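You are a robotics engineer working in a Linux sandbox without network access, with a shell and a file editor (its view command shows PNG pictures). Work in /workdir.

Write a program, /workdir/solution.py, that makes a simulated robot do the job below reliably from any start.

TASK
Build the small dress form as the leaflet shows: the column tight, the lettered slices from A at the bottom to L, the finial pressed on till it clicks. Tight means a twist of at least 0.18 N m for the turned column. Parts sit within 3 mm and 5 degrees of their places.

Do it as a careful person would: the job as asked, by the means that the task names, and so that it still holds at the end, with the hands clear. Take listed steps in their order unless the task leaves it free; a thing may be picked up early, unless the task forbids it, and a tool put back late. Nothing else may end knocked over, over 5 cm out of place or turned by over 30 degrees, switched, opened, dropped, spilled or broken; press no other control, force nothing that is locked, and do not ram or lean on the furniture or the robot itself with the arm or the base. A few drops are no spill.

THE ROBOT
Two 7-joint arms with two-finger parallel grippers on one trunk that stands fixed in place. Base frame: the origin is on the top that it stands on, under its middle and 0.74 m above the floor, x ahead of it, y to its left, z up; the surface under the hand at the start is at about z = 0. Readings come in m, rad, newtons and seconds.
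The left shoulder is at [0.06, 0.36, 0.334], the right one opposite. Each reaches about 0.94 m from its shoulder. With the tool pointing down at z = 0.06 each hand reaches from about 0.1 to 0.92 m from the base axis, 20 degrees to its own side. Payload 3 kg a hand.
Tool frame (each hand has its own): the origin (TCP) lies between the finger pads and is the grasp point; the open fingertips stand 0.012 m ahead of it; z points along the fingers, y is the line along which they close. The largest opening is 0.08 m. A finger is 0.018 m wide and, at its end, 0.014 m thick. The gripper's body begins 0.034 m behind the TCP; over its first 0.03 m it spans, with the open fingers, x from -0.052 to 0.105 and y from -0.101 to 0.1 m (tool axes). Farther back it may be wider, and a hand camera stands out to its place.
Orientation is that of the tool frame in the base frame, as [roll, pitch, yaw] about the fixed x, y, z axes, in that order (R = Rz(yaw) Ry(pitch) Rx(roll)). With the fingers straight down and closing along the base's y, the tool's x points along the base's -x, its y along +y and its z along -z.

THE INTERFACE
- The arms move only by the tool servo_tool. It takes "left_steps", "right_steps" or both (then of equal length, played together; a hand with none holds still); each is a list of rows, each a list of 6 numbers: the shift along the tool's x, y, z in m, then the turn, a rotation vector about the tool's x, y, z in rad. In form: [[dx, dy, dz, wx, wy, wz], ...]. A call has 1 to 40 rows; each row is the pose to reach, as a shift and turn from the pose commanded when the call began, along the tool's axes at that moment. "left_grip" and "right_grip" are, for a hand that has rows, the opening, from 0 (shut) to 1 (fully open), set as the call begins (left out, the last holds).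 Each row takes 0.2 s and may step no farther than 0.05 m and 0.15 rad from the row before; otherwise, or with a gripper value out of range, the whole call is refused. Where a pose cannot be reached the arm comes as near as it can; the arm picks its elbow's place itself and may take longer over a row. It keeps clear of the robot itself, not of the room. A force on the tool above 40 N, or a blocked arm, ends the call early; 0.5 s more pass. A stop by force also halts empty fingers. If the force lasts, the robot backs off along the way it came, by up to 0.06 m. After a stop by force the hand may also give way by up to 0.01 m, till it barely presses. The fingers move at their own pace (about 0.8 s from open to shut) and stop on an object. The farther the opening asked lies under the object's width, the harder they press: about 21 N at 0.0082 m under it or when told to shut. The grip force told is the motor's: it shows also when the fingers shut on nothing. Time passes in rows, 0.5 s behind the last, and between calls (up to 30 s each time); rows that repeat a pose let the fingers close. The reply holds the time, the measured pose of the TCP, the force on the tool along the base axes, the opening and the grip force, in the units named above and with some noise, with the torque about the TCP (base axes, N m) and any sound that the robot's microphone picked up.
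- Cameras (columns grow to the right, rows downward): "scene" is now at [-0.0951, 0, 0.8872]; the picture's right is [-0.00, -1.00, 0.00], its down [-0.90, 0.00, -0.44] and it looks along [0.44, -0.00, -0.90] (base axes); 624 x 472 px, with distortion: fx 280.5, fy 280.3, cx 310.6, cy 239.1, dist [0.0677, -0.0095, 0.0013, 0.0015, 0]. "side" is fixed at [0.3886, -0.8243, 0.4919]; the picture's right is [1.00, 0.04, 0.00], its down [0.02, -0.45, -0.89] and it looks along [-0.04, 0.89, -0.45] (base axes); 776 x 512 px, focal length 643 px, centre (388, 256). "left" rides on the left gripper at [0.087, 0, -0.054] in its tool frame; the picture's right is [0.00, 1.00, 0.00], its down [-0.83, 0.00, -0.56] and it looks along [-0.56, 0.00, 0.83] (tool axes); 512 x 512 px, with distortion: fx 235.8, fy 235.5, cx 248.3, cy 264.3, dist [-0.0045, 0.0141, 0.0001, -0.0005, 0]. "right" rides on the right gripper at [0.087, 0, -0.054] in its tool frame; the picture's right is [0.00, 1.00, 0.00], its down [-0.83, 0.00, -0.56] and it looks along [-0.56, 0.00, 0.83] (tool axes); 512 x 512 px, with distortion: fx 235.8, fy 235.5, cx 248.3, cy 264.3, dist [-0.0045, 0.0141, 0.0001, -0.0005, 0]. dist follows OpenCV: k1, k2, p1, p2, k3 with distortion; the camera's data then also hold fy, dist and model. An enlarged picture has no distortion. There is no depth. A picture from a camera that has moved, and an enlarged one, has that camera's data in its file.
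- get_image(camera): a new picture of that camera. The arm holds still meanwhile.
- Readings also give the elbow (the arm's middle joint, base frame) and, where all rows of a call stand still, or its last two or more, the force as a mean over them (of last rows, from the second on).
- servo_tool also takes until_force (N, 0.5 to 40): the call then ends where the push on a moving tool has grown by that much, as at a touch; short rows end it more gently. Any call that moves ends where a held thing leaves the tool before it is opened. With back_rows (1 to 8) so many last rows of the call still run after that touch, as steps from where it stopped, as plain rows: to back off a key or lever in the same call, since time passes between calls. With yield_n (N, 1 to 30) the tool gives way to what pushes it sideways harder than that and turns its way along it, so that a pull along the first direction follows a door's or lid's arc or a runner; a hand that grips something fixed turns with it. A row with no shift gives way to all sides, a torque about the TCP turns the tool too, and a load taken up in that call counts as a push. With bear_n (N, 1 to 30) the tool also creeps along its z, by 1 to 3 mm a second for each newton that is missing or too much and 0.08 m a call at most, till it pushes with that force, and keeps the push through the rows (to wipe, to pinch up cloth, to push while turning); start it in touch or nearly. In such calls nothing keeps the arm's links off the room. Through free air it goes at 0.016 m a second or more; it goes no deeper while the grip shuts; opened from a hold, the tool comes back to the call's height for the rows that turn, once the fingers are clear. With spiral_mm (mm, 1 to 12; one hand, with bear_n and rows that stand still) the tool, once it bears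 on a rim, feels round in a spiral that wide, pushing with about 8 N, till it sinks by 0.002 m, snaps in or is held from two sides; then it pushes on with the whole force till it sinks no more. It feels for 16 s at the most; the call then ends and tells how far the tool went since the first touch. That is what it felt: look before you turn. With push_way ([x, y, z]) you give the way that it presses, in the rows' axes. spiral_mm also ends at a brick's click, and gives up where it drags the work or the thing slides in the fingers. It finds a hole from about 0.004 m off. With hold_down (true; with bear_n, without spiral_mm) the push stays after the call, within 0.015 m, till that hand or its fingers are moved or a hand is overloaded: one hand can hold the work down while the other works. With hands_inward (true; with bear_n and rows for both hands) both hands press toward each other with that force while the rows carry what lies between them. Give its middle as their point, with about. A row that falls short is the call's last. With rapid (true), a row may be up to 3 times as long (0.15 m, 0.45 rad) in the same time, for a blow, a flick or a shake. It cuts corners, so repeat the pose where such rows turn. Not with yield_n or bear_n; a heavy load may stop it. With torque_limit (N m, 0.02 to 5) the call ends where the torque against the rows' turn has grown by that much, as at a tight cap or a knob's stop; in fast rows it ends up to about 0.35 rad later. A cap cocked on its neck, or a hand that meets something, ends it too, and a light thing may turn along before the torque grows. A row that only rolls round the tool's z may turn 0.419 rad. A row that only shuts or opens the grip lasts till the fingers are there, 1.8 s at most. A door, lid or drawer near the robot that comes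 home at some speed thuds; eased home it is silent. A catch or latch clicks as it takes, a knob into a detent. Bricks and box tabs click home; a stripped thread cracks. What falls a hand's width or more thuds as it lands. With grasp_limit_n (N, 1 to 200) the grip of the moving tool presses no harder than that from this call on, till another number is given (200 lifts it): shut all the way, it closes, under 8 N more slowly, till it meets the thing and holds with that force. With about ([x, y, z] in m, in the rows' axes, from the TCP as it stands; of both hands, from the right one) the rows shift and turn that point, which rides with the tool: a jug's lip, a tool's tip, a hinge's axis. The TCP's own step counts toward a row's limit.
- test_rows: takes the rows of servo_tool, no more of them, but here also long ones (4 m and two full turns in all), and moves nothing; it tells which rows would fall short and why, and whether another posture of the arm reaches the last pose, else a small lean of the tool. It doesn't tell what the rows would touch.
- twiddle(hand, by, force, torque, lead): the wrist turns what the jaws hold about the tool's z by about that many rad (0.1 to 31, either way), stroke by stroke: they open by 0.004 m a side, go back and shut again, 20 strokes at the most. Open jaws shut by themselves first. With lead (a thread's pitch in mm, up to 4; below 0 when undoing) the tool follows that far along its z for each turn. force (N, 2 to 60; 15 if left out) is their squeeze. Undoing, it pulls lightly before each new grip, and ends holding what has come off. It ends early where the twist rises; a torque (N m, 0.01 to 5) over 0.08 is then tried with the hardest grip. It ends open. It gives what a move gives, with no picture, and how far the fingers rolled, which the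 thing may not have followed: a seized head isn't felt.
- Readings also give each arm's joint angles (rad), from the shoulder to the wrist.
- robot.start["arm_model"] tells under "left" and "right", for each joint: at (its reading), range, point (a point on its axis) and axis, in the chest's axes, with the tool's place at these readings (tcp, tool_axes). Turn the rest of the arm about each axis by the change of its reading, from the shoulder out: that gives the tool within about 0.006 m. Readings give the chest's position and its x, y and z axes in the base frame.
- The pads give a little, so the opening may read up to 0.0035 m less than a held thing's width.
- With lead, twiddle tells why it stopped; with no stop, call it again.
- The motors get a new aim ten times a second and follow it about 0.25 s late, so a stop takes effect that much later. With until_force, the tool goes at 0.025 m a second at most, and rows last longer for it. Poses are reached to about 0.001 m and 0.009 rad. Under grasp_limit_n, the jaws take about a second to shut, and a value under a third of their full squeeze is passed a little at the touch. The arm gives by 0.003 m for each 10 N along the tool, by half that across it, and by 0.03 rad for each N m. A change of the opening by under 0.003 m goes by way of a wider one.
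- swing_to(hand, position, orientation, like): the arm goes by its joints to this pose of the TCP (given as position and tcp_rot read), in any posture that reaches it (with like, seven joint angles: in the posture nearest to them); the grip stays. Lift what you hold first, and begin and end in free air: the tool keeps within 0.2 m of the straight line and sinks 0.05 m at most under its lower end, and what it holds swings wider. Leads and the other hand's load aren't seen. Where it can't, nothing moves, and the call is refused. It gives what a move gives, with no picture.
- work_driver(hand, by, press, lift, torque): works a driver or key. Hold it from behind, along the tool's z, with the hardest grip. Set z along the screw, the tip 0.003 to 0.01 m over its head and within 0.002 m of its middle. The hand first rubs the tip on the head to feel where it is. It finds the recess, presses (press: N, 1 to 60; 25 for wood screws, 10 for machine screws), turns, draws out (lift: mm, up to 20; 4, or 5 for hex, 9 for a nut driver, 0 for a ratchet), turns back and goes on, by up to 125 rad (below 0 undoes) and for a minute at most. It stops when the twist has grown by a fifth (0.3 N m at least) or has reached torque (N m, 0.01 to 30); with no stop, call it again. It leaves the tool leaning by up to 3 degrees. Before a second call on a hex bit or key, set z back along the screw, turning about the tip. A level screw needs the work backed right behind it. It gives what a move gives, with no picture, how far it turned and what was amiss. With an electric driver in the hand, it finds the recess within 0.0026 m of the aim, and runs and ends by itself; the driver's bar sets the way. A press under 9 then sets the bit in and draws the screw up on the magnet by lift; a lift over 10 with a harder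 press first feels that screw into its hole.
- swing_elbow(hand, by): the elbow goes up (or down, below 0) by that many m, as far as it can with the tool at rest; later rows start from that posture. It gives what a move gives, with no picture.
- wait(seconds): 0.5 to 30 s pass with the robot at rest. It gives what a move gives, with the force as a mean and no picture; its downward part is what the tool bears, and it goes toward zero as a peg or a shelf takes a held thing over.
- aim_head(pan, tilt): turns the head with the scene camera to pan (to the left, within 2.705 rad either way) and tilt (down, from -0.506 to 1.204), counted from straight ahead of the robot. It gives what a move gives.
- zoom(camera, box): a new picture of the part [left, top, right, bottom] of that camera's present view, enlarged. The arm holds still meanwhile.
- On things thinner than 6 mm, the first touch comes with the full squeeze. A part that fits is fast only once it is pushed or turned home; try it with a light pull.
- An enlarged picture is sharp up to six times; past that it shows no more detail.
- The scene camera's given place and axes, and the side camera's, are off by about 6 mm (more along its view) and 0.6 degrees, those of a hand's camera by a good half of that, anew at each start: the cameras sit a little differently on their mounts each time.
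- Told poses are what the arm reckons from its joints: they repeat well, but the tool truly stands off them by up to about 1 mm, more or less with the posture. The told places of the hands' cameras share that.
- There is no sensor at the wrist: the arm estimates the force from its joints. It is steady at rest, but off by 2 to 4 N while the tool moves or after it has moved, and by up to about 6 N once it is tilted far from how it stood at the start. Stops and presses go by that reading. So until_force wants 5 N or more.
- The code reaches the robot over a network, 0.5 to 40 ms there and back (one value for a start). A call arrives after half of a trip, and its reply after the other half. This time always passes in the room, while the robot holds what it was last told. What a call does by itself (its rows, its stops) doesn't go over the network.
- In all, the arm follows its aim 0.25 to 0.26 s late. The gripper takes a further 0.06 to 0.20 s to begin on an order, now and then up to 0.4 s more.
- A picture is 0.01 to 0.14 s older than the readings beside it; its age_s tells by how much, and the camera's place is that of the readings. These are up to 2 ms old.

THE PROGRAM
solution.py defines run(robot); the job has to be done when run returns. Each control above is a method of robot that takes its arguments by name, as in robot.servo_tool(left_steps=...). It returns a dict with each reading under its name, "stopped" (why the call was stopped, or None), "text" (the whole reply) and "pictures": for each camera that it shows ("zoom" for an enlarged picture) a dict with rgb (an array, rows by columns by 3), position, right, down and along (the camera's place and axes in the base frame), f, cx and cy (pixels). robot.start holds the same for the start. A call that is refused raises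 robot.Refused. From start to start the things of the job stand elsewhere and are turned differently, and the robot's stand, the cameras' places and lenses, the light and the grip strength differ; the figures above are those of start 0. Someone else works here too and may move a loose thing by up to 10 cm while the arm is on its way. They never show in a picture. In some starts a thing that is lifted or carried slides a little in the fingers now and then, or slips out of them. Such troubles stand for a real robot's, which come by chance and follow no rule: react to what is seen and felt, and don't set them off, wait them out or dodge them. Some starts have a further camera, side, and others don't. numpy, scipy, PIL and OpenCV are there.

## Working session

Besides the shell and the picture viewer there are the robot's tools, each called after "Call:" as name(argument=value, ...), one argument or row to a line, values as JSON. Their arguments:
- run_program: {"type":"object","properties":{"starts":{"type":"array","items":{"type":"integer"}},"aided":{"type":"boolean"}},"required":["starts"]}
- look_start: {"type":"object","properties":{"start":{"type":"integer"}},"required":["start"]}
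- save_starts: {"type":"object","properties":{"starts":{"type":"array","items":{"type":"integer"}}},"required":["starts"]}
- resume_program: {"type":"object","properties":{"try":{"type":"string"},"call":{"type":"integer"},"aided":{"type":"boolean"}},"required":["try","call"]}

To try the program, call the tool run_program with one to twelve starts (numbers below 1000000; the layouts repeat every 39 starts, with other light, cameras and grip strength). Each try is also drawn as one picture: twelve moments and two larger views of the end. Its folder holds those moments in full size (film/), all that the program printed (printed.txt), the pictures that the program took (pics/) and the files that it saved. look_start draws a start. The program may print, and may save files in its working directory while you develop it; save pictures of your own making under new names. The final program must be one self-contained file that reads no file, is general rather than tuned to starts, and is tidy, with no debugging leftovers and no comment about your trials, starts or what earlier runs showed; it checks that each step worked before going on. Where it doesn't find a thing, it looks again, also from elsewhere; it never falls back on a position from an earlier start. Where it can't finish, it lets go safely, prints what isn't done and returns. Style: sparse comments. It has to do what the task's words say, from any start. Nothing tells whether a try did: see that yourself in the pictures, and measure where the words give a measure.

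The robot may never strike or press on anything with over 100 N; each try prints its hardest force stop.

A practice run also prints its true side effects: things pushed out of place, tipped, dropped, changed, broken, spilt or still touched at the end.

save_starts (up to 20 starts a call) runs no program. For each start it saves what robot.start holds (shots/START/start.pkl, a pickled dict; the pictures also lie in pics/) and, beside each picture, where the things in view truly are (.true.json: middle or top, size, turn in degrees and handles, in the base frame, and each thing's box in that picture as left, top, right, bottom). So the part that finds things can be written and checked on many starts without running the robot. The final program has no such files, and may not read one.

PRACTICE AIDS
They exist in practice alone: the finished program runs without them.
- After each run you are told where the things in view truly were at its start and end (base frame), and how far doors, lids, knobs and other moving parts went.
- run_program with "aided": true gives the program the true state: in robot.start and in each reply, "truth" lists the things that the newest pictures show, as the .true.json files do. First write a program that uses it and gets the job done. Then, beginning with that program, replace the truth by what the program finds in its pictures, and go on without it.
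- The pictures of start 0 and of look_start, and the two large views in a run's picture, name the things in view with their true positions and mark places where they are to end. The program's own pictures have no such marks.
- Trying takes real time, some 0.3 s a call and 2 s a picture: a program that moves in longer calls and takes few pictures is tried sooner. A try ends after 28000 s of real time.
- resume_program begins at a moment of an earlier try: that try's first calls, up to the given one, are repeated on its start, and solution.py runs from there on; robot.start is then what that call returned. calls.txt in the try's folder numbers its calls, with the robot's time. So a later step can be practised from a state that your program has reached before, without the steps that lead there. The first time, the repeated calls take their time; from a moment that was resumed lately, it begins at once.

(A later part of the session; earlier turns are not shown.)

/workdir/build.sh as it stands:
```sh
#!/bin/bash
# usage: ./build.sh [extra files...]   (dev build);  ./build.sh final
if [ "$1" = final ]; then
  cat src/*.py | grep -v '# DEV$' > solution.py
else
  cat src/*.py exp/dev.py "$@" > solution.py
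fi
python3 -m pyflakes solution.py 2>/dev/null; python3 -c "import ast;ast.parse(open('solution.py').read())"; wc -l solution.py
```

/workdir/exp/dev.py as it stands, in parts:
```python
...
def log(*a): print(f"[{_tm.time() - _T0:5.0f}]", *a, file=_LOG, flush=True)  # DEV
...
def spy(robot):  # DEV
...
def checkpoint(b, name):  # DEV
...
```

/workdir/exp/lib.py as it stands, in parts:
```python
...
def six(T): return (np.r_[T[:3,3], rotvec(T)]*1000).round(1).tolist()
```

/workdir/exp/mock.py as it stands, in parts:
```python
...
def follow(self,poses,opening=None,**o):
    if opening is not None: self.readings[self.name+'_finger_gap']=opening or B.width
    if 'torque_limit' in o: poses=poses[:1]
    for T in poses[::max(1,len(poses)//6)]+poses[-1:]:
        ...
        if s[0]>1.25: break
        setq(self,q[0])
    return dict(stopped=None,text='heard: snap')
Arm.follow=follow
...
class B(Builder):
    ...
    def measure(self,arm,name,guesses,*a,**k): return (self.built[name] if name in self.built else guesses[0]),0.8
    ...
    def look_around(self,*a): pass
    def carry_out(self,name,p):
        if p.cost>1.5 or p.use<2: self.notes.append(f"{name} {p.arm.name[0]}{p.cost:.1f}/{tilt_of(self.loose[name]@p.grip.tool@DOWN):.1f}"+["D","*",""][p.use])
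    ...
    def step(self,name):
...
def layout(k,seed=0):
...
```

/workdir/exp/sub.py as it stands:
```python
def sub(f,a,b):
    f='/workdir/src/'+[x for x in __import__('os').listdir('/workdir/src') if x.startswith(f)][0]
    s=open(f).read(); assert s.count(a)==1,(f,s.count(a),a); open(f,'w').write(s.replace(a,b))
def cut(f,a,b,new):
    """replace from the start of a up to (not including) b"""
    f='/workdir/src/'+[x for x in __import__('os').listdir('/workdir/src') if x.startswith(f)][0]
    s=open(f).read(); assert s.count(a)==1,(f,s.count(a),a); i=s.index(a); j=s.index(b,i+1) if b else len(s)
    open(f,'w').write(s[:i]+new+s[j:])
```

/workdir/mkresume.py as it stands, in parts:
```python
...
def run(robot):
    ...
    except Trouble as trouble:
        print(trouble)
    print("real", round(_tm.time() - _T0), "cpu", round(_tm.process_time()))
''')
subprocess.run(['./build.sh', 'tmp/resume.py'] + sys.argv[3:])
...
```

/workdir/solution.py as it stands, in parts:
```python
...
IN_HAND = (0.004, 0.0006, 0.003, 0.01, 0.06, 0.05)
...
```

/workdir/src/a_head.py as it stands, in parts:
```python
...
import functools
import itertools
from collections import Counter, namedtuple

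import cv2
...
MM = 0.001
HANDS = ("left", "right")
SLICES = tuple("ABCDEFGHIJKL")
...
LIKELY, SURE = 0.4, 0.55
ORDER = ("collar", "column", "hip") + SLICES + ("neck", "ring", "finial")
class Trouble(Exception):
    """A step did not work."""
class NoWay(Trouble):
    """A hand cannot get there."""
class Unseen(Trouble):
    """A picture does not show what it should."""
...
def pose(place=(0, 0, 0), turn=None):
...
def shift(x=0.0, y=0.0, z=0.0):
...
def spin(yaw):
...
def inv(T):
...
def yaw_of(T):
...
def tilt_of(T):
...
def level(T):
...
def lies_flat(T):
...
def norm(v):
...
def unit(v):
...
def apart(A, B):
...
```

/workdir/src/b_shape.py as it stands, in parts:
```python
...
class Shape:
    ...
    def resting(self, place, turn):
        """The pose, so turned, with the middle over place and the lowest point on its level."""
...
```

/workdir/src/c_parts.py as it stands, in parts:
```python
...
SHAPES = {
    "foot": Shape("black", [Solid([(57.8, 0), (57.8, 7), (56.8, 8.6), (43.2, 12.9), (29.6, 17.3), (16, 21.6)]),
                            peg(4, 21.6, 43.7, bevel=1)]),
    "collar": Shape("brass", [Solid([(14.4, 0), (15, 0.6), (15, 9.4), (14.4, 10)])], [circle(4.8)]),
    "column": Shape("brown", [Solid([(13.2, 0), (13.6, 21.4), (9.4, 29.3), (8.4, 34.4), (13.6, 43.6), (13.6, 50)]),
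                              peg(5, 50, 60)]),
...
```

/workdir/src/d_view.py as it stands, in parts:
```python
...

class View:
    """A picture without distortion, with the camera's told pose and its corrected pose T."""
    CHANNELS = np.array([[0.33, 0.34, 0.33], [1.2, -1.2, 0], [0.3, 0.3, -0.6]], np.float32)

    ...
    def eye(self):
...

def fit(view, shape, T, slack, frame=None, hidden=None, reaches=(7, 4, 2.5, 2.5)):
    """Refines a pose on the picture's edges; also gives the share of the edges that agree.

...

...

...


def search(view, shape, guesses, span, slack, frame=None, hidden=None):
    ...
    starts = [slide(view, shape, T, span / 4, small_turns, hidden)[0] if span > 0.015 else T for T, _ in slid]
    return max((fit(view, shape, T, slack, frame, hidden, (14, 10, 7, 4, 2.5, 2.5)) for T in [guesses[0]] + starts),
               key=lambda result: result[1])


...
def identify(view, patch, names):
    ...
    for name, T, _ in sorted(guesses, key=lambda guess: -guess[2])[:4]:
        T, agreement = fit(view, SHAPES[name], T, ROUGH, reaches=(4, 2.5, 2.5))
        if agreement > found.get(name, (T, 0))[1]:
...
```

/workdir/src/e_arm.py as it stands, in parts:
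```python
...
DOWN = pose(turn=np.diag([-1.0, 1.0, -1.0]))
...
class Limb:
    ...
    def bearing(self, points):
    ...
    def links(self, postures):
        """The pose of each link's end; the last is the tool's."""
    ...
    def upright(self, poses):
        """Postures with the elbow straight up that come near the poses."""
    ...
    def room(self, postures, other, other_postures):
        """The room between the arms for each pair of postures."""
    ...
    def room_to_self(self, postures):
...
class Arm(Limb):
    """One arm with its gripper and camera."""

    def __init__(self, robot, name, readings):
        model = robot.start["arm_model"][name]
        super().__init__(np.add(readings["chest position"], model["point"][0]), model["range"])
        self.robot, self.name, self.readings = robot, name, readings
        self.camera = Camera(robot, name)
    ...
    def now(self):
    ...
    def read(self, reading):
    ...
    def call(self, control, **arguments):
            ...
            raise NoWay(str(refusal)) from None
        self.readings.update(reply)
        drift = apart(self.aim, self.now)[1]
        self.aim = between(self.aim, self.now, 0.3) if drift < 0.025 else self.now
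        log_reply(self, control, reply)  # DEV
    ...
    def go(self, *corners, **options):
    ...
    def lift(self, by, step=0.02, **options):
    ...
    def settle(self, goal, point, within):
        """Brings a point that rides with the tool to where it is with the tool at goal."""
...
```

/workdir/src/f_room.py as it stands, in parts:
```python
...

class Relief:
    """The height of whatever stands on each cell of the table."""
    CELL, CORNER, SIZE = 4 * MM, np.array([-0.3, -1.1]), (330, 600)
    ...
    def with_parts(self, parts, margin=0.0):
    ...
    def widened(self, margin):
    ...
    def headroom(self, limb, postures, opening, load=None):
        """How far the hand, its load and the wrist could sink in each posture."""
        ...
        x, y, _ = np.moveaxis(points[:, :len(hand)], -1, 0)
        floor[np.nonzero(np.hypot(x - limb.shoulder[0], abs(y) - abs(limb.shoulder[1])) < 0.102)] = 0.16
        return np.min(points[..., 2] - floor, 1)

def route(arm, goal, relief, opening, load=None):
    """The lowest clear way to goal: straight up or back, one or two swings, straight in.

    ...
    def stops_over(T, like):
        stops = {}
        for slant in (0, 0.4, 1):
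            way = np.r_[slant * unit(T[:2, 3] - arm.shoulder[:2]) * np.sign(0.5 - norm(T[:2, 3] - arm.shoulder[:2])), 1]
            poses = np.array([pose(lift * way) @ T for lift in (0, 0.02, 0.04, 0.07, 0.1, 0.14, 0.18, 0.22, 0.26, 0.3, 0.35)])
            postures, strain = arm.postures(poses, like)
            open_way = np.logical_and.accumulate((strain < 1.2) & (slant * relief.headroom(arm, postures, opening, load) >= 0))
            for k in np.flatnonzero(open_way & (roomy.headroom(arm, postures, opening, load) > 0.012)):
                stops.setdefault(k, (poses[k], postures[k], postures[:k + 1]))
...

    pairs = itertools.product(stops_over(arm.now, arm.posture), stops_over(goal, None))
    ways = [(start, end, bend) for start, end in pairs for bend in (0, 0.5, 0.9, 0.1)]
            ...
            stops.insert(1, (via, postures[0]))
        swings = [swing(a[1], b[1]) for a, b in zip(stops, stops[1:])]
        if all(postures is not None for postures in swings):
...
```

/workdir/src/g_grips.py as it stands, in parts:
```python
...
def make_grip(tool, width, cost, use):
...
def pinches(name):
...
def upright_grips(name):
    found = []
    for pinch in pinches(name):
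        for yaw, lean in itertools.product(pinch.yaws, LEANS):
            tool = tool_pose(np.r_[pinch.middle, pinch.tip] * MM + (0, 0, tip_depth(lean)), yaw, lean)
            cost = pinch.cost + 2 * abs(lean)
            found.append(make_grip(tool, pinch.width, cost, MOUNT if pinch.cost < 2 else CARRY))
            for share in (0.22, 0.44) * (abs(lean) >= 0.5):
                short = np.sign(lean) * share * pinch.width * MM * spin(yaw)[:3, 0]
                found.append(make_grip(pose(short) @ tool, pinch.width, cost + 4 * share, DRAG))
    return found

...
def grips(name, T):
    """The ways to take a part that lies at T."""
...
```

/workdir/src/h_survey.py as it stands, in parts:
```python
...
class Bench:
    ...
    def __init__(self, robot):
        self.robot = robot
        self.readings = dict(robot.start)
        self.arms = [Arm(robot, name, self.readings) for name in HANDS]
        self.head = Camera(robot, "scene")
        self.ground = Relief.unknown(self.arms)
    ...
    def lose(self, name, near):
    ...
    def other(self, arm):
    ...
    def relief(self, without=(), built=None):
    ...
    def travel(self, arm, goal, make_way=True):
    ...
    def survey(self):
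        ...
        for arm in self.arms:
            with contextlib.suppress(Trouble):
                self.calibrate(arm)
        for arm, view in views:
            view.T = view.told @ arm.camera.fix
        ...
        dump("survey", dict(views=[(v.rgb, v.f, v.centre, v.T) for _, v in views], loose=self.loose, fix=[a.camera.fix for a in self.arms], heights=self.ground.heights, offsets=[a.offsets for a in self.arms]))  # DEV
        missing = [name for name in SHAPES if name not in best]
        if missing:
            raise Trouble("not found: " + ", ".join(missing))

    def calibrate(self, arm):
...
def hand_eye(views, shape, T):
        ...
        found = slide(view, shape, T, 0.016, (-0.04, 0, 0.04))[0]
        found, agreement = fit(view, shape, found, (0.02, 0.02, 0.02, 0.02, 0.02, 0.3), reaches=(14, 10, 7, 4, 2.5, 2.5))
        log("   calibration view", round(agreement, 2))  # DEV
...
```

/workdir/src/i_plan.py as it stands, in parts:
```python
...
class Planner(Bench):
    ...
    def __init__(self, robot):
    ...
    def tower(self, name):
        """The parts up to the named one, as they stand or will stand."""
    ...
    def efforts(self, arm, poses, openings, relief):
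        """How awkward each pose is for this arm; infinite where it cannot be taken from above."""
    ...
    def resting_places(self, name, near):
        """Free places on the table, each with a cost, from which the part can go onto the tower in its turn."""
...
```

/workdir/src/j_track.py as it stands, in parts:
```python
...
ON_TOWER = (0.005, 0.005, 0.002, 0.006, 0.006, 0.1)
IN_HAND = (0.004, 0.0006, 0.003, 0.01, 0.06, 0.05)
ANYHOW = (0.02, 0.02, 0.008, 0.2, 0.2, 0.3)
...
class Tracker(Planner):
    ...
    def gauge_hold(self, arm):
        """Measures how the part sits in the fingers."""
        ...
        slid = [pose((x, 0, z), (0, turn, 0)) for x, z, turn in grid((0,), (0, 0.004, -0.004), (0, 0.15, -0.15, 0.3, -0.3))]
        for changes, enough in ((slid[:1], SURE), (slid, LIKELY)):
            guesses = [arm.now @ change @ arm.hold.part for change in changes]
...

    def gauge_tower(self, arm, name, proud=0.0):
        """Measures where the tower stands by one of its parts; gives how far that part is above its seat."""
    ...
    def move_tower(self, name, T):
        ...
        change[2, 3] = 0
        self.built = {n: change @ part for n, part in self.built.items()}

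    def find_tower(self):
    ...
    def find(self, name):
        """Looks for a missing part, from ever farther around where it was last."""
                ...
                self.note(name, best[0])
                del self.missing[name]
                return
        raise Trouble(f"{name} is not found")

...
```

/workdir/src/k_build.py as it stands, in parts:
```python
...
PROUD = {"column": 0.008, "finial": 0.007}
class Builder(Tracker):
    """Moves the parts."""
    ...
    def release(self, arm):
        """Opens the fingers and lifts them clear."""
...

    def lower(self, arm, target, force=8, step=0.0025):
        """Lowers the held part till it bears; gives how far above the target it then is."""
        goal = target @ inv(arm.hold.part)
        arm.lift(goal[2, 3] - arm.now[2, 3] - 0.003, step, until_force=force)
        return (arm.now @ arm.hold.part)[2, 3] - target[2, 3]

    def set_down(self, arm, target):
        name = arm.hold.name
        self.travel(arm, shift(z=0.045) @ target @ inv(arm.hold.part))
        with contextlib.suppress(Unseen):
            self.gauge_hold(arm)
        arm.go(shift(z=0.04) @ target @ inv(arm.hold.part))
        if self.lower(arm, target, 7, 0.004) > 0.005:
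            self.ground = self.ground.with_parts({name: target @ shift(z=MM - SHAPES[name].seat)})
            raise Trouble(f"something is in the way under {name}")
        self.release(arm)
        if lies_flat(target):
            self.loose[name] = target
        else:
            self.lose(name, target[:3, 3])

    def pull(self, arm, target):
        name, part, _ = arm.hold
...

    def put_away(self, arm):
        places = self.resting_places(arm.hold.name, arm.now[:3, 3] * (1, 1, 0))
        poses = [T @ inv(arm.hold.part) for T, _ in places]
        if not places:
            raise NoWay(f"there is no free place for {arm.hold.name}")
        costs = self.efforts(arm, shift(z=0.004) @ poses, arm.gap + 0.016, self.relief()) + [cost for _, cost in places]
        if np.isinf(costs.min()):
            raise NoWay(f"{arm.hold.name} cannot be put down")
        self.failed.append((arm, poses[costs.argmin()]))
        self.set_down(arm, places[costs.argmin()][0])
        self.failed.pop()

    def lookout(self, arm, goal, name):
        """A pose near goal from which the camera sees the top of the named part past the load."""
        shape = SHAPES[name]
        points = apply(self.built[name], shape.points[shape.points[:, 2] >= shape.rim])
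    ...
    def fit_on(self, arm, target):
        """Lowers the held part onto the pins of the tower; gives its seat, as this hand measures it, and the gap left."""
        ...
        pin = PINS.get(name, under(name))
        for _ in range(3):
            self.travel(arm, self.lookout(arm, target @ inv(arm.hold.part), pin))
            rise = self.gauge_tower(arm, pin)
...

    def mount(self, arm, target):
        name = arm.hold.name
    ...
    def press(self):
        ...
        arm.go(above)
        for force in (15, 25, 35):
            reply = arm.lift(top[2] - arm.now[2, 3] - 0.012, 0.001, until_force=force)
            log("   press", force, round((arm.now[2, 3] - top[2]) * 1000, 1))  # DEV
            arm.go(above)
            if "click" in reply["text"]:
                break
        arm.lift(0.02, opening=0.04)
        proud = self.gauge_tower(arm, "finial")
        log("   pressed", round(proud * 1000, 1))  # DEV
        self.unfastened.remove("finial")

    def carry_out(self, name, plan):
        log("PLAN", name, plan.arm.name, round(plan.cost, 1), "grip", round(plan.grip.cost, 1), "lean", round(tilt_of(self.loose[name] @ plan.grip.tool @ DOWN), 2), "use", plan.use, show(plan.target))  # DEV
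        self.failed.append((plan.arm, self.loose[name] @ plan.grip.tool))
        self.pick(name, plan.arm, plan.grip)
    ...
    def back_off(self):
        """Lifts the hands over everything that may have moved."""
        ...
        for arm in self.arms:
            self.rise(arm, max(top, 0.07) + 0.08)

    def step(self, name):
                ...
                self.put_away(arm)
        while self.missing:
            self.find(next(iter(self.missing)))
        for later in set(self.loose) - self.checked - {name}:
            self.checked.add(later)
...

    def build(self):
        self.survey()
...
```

```bash
cd /workdir && python3 - <<'EOF'
exec(open('/workdir/exp/sub.py').read())
sub('f','''        for slant in (0, 0.4, 1):
            way = np.r_[slant * unit(T[:2, 3] - arm.shoulder[:2]) * np.sign(0.5 - norm(T[:2, 3] - arm.shoulder[:2])), 1]
            poses = np.array([pose(lift * way) @ T for lift in (0, 0.02, 0.04, 0.07, 0.1, 0.14, 0.18, 0.22, 0.26, 0.3, 0.35)])
            postures, strain = arm.postures(poses, like)
            open_way = np.logical_and.accumulate((strain < 1.2) & (slant * relief.headroom(arm, postures, opening, load) >= 0))
''','''        outward = T[:2, 3] - arm.shoulder[:2]
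        easier = unit(outward) * np.sign(0.5 - norm(outward))
        for slant in ((0, 0), 0.4 * easier, easier, (0.7 * np.sign(0.35 - T[0, 3]), 0)):
            poses = np.array([pose(lift * np.r_[slant, 1]) @ T for lift in LIFTS])
            postures, strain = arm.postures(poses, like)
            clear = (relief.headroom(arm, postures, opening, load) >= 0) | (norm(slant) == 0)
            open_way = np.logical_and.accumulate((strain < 1.2) & clear)
''')
sub('f','''class Relief:
''','''LIFTS = (0, 0.02, 0.04, 0.07, 0.1, 0.14, 0.18, 0.22, 0.26, 0.3, 0.35)
BENDS = ((), (0.5,), (0.9,), (0.1,), (0.33, 0.67), (0.1, 0.5, 0.9))


class Relief:
''')
sub('f','one or two swings','a few swings')
cut('f','    pairs = itertools.product','        swings = [swing','''    def via(start, end, share):
        T = arm.links((start[1] + share * (end[1] - start[1]))[None])[0, 6]
        T[:3, 3] = np.r_[arm.shoulder[:2] + 0.36 * unit(T[:2, 3] - arm.shoulder[:2]), max(start[0][2, 3], end[0][2, 3])]
        postures, strain = arm.postures([T])
        return [(T, postures[0])] if strain[0] < 1 else []

    ways = itertools.product(stops_over(arm.now, arm.posture), stops_over(goal, None), BENDS)
    for start, end, bends in sorted(ways, key=lambda w: 1.1 * w[0][0][2, 3] + w[1][0][2, 3] + 0.15 * len(w[2])):
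        stops = [start[:2], *(stop for share in bends for stop in via(start, end, share)), end[:2]]
''')
EOF
cat > tmp/t.py <<'EOF'
import sys; sys.path.insert(0,'/workdir/exp')
from mock import *
b,_=layout(31); a=b.arms[1]; p=b.loose['collar'][:3,3]; T=b.loose['collar']=pose(p)@spin(a.bearing(p))
print(norm((p-a.shoulder)[:2]), {n:t[:2,3].round(3).tolist() for n,t in b.loose.items() if norm(t[:3,3]-p)<0.16})
rel=b.relief(['collar'])
for arm in b.arms:
  for g in grips('collar',T):
    P=T@g.tool
    if g.use==0 and norm((P[:3,3]-a.shoulder)[:2])>0.1305:
        q,s=arm.postures([P]); o=b.other(arm)
        print(arm.name,round(tilt_of(P@DOWN),2),round(yaw_of(g.tool@DOWN),2),q.round(1),s.round(2),arm.room(q,o,o.upright(o.parks)).max().round(3),arm.room_to_self(q).round(3),rel.widened(.004).headroom(arm,q,g.opening).round(3),b.ground.widened(.004).headroom(arm,q,g.opening).round(3))
EOF
python3 tmp/t.py
```

```text
0.1181397477566293 {'collar': [0.174, -0.391], 'B': [0.297, -0.481], 'H': [0.213, -0.296], 'finial': [0.123, -0.463]}
left 0.6 0.0 [[1.2 1.5 0.3 0.4 0.1 1.6 1. ]] [inf] 0.018 [0.514] [-0.061] [-0.061]
left 0.85 0.0 [[1.1 1.6 0.4 0.4 0.2 1.7 0.9]] [inf] 0.036 [0.515] [-0.145] [-0.145]
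left 1.0 0.0 [[1.1 1.6 0.4 0.4 0.3 1.8 0.9]] [inf] 0.055 [0.515] [-0.007] [-0.]
left 1.15 0.0 [[1.1 1.6 0.4 0.4 0.3 2.  0.8]] [inf] 0.079 [0.516] [-0.019] [-0.007]
left 0.5 3.14 [[ 1.2  1.5  0.3  0.4  0.1  1.5 -2.1]] [inf] 0.026 [0.514] [-0.082] [-0.082]
left 0.7 3.14 [[ 1.2  1.5  0.4  0.4  0.2  1.6 -2.2]] [inf] 0.06 [0.514] [-0.008] [-0.008]
right 0.6 0.0 [[ 1.1  0.5 -0.9  3.   0.9  0.7 -0.6]] [0.52] 0.39 [0.025] [-0.062] [-0.062]
right 0.85 0.0 [[-0.3  0.3  0.   2.9  0.   0.8  0. ]] [0.] 0.485 [0.044] [-0.038] [-0.038]
right 1.0 0.0 [[-0.3  0.4  0.   2.8  0.   0.9  0. ]] [0.] 0.485 [0.059] [-0.008] [-0.008]
right 1.15 0.0 [[-0.3  0.5  0.   2.7  0.   1.1  0. ]] [0.] 0.485 [0.076] [-0.018] [-0.018]
right 0.5 3.14 [[-2.2  1.1  1.1  3.  -1.5  1.3 -2.3]] [0.84] 0.513 [-0.02] [-0.] [0.002]
right 0.7 3.14 [[-0.8  0.3  0.4  3.  -0.3  0.6 -2.9]] [0.34] 0.504 [0.058] [-0.013] [-0.013]
```

```bash
cd /workdir && python3 - <<'EOF'
exec(open('/workdir/exp/sub.py').read())
sub('f','''        floor[np.nonzero(np.hypot(x - limb.shoulder[0], abs(y) - abs(limb.shoulder[1])) < 0.102)] = 0.16
''','''        least = np.where(hand[:, 0] > 0.05, 0.097, 0.102)
        floor[np.nonzero(np.hypot(x - limb.shoulder[0], abs(y) - abs(limb.shoulder[1])) < least)] = 0.16
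''')
# search
sub('d','''    return max((fit(view, shape, T, slack, frame, hidden, (14, 10, 7, 4, 2.5, 2.5)) for T in [guesses[0]] + starts),
               key=lambda result: result[1])
''','''    tries = [(T, FAR) for T in [guesses[0]] + starts] + [(T, FAR[3:]) for T in (guesses[0], starts[0])]
    return max((fit(view, shape, T, slack, frame, hidden, reaches) for T, reaches in tries), key=lambda result: result[1])
''')
sub('d','''class View:
''','''# How many pixels away edges are looked for, round by round, when a guess is poor.
FAR = (14, 10, 7, 4, 2.5, 2.5)


class View:
''')
sub('d','reaches=(7, 4, 2.5, 2.5)):','reaches=FAR[2:]):')
sub('d','reaches=(4, 2.5, 2.5))','reaches=FAR[3:])')
sub('h','reaches=(14, 10, 7, 4, 2.5, 2.5))','reaches=FAR)')
# hold
sub('j','IN_HAND = (0.004, 0.0006, 0.003, 0.01, 0.06, 0.05)','IN_HAND = (0.002, 0.0006, 0.001, 0.01, 0.015, 0.05)\nSLIPPED = (0.004, 0.0006, 0.003, 0.01, 0.08, 0.05)')
cut('j','        for changes, enough in','    def gauge_tower','''        found = self.measure(arm, name, [arm.now @ arm.hold.part], IN_HAND, 0.006, hidden, arm.now)
        if found[1] < SURE or apart(found[0], arm.now @ arm.hold.part)[0] > 1.5 * MM:
            other = self.measure(arm, name, [arm.now @ change @ arm.hold.part for change in slid], SLIPPED, 0.01, hidden, arm.now)
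            found = other if other[1] > found[1] + 0.03 else found
        if found[1] < LIKELY:
            raise Unseen(f"{name} cannot be made out in the fingers")
        arm.hold = arm.hold._replace(part=inv(arm.now) @ found[0])

''')
sub('j','''        self.built = {n: change @ part for n, part in self.built.items()}
''','''        foot = self.built["foot"]
        self.built = {n: change @ part for n, part in self.built.items()}
        # A small change higher up is the play of the joints.
        if "hip" in self.built and norm((T - foot)[:2, 3]) < 0.005:
            self.built["foot"] = foot
''')
sub('j','''                del self.missing[name]
                return
''','''                del self.missing[name]
                return self.checked.discard(name)
''')
sub('h','''        missing = [name for name in SHAPES if name not in best]
        if missing:
            raise Trouble("not found: " + ", ".join(missing))
''','''        if "foot" not in best:
            raise Trouble("the foot is not found")
        if not any(arm.calibrated for arm in self.arms):
            raise Trouble("the hands' cameras could not be calibrated")
        self.built["foot"] = level(self.loose.pop("foot"))
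        for name in set(ORDER) - set(best):
            self.lose(name, self.built["foot"][:3, 3])
''')
# build
cut('k','    def lower(self','    def pull','''    def lower(self, arm, target, force=8, step=0.0025):
        """Lowers the held part till it bears; gives how far above the target it then is."""
        goal = target @ inv(arm.hold.part)
        arm.lift(goal[2, 3] - arm.now[2, 3] - 0.003, step, until_force=force)
        return (arm.now @ arm.hold.part)[2, 3] - target[2, 3]

    def set_down(self, arm, target):
        name = arm.hold.name
        self.travel(arm, shift(z=0.045) @ target @ inv(arm.hold.part))
        with contextlib.suppress(Unseen):
            self.gauge_hold(arm)
        arm.go(shift(z=0.04) @ target @ inv(arm.hold.part))
        if self.lower(arm, target, 7, 0.004) > 0.005:
            self.ground = self.ground.with_parts({name: target @ shift(z=MM - SHAPES[name].seat)})
            raise Trouble(f"something is in the way under {name}")
        self.release(arm)
        if lies_flat(target):
            self.loose[name] = target
        else:
            self.lose(name, target[:3, 3])

''')
cut('k','    def put_away','    def lookout','''    def put_away(self, arm):
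        """Sets the held part down at a free place."""
        name, part, _ = arm.hold
        places = self.resting_places(name, arm.now[:3, 3] * (1, 1, 0))
        for turn in (np.eye(4), inv(level(arm.now @ part)) @ arm.now @ part) if places else ():
            targets = [SHAPES[name].resting(T[:3, 3], spin(yaw_of(T)) @ turn) for T, _ in places]
            poses = np.array(targets) @ inv(part)
            costs = self.efforts(arm, shift(z=0.004) @ poses, arm.gap + 0.016, self.relief()) + [cost for _, cost in places]
            if np.isfinite(costs.min()):
                self.failed.append((arm, poses[costs.argmin()]))
                self.set_down(arm, targets[costs.argmin()])
                return self.failed.pop()
        raise NoWay(f"{name} cannot be put down")

''')
cut('k','        for _ in range(3):\n            self.travel(arm, self.lookout','    def mount','''        for nudges in ([(0, 0)], [(0, 0)], [(0, 0), (1, 0), (-1, 0), (0, 1), (0, -1)]):
            self.travel(arm, self.lookout(arm, target @ inv(arm.hold.part), pin))
            rise = self.gauge_tower(arm, pin)
            self.gauge_hold(arm)
            seat = self.tower(name)[name]
            depth = self.built[pin][2, 3] + SHAPES[pin].height - seat[2, 3]
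            plumb = np.clip((self.built["foot"] - seat)[:2, 3] / 2, -0.4 * MM, 0.4 * MM)
            target = shift(z=rise) @ (seat if name in SLICES else pose(seat[:3, 3], target[:3, :3]))
            above = shift(*plumb, depth + 0.003) @ target @ inv(arm.hold.part)
            arm.go(shift(z=0.012) @ above, above)
            for nudge in 1.8 * MM * np.array(nudges):
                arm.settle(shift(*nudge) @ above, arm.hold.part[:3, 3], 0.5 * MM)
                left = self.lower(arm, target)
                log("   LEFT", name, round(left * 1000, 1), "of", round(depth * 1000, 1), "rise", round(rise * 1000, 1), six(inv(target) @ arm.now @ arm.hold.part))  # DEV
                if left < PROUD.get(name, 0.002):
                    return target, left
                arm.lift(depth + 0.004 - left, 0.008)
            arm.lift(0.01)
        raise Trouble(f"{name} does not go onto {pin}")

''')
sub('k','''        name = arm.hold.name
        target, left = self.fit_on(arm, target)
''','''        name = arm.hold.name
        self.sounds.clear()
        target, left = self.fit_on(arm, target)
''')
cut('k','        for force in (15, 25, 35):','    def carry_out','''        for force in (15, 25, 35):
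            arm.lift(top[2] - arm.now[2, 3] - 0.012, 0.001, until_force=force)
            log("   press", force, round((arm.now[2, 3] - top[2]) * 1000, 1), self.sounds)  # DEV
            arm.go(above)
            if clicked := self.sounds & {"click", "snap"}:
                break
        arm.lift(0.02, opening=0.04)
        proud = self.gauge_tower(arm, "finial")
        log("   pressed", round(proud * 1000, 1))  # DEV
        if not clicked:
            raise Trouble("the finial does not click")
        self.unfastened.remove("finial")

''')
sub('e','    def __init__(self, robot, name, readings):','    def __init__(self, robot, name, readings, sounds):')
sub('e','self.robot, self.name, self.readings = robot, name, readings','self.robot, self.name, self.readings, self.sounds = robot, name, readings, sounds')
sub('e','''        self.readings.update(reply)
''','''        self.readings.update(reply)
        self.sounds.update(re.findall(r"\\w+", " ".join(re.findall(r"heard:(.*)", reply["text"]))))
''')
sub('a','import itertools\n','import itertools\nimport re\n')
sub('h','''        self.readings = dict(robot.start)
        self.arms = [Arm(robot, name, self.readings) for name in HANDS]
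''','''        self.readings, self.sounds = dict(robot.start), set()
        self.arms = [Arm(robot, name, self.readings, self.sounds) for name in HANDS]
''')
cut('k','        while self.missing:','        for later in set(self.loose)','''        for lost in set(self.missing) - (self.checked - {name}):
            self.checked.add(lost)
            return self.find(lost)
''')
cut('k','    def build(self)',None,'''    def todo(self):
        return [name for name in ORDER if name not in self.built or name in self.unfastened]

    def assemble(self):
        steps, troubles = Counter(), Counter()
        while self.todo():
            name = self.todo()[0]
            steps[name] += 1
            if steps[name] > 40:
                raise Trouble(f"{name} gets no nearer to its place")
            checkpoint(self, name)  # DEV
            try:
                self.step(name)
            except Trouble as trouble:
                log("TROUBLE", type(trouble).__name__, trouble); print("T:", trouble)  # DEV
                if isinstance(trouble, Lost):
                    self.lose(*trouble.args)
                troubles[name] += 1
                if troubles[name] > 10:
                    raise
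                self.back_off()

    def stand_clear(self):
        for arm in self.arms:
            with contextlib.suppress(Trouble):
                if arm.hold:
                    self.put_away(arm)
            with contextlib.suppress(Trouble):
                if arm.hold:
                    arm.lift(-arm.now[2, 3], 0.004, until_force=7)
                    self.release(arm)
            with contextlib.suppress(Trouble):
                self.travel(arm, arm.parks[0])


def run(robot):
    spy(robot)  # DEV
    builder = Builder(robot)
    try:
        builder.survey()
        builder.assemble()
    except Trouble as trouble:
        print(f"Stopped: {trouble}.")
    finally:
        builder.stand_clear()
        print("Not done: " + ", ".join(builder.todo()) if builder.todo() else "The dress form is built.")
    print("real", round(_tm.time() - _T0), "cpu", round(_tm.process_time()))  # DEV
''')
sub('k','''            self.rise(arm, max(top, 0.07) + 0.08)
''','''            with contextlib.suppress(Trouble):
                self.rise(arm, max(top, 0.07) + 0.08)
''')
EOF
sed -i "s/    return dict(stopped=None,text='heard: snap')/    self.sounds.add('snap'); return dict(stopped=None,text='')/" exp/mock.py
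python3 - <<'EOF'
s=open('/workdir/mkresume.py').read()
s=s.replace("        print(trouble)\n","        print(trouble)\n    b.stand_clear(); print('todo', b.todo())\n")
open('/workdir/mkresume.py','w').write(s)
EOF
./build.sh; time OMP_NUM_THREADS=1 python3 exp/mock.py 0
```

```text
1838 solution.py
1r ok sw143 D r0.1/0.0* hip l5.7/0.2* B r6.1/0.2* [B: the right hand was stopped on its way] B l6.2/0.4* G r2.0/0.0 L r2.5/0.4 neck l1.5/0.6
5 ok sw110 A r0.1/0.0* hip l1.7/0.6 B r1.8/0.4 D l1.7/0.6 H r2.1/0.6 [K: the left hand has no clear way]
6r ok sw113 column l1.5/0.7 hip l5.4/0.0* G l3.1/0.0* K l4.0/0.6* [K: the left hand was stopped on its way] K l6.0/0.6*
10 ok sw132 hip r0.1/0.0* [B: the right hand was stopped on its way] B l1.6/0.4 C r8.0/0.4* I r1.5/0.2 neck l2.0/0.6
15 ok sw148 G r1.2/0.0* hip l6.1/0.2* A l5.3/0.0* [I: the left hand was stopped on its way] neck r1.6/0.5 [ring: the left hand was stopped on its way]x2
16 ok sw116 A r0.1/0.0* [C: the left hand was stopped on its way] ring r1.8/0.5
18 ok sw124 G l0.5/0.0* A r5.4/0.0* E l2.2/0.6 K r2.5/0.9 [K: the right hand has no clear way]
24r ok sw118 C l7.0/0.6* D l1.7/0.2 [H: the right hand has no clear way] L l1.7/0.0
31 FAIL finial [ 0.123 -0.463] -59 foot [ 0.38  -0.172] sw110 collar r6.8/0.8D A r6.1/0.0* H l1.7/0.6 [finial: no hand can get at finial]x11
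37 ok sw109 K l2.5/0.8* A l0.4/0.0* [B: the left hand was stopped on its way] G l1.9/0.2 H r6.4/0.6D H l2.8/0.6
real	6m58.007s
user	13m7.409s
sys	0m32.110s
```

```bash
cd /workdir && python3 - <<'EOF'
exec(open('/workdir/exp/sub.py').read())
sub('g','''            for share in (0.22, 0.44) * (abs(lean) >= 0.5):
                short = np.sign(lean) * share * pinch.width * MM * spin(yaw)[:3, 0]
                found.append(make_grip(pose(short) @ tool, pinch.width, cost + 4 * share, DRAG))
''','''            for share in (0.5, 1) * (abs(lean) >= 0.5):
                short = np.sign(lean) * share * play * MM * spin(yaw)[:3, 0]
                found.append(make_grip(pose(short) @ tool, pinch.width, cost + 2 * share, DRAG))
''')
sub('g','''    for pinch in pinches(name):
''','''    for pinch in pinches(name):
        # Leaning fingers still catch the part with their corners from this far off.
        play = 6 if pinch.width < 12 else max(13.5, 0.44 * pinch.width)
''')
EOF
./build.sh; OMP_NUM_THREADS=1 V=1 python3 exp/mock.py 0 31
```

```text
1840 solution.py
31 ok sw116 collar r7.1/0.8D A r6.1/0.0* H l1.7/0.6 finial r6.7/0.8D finial r1.6/0.6
```

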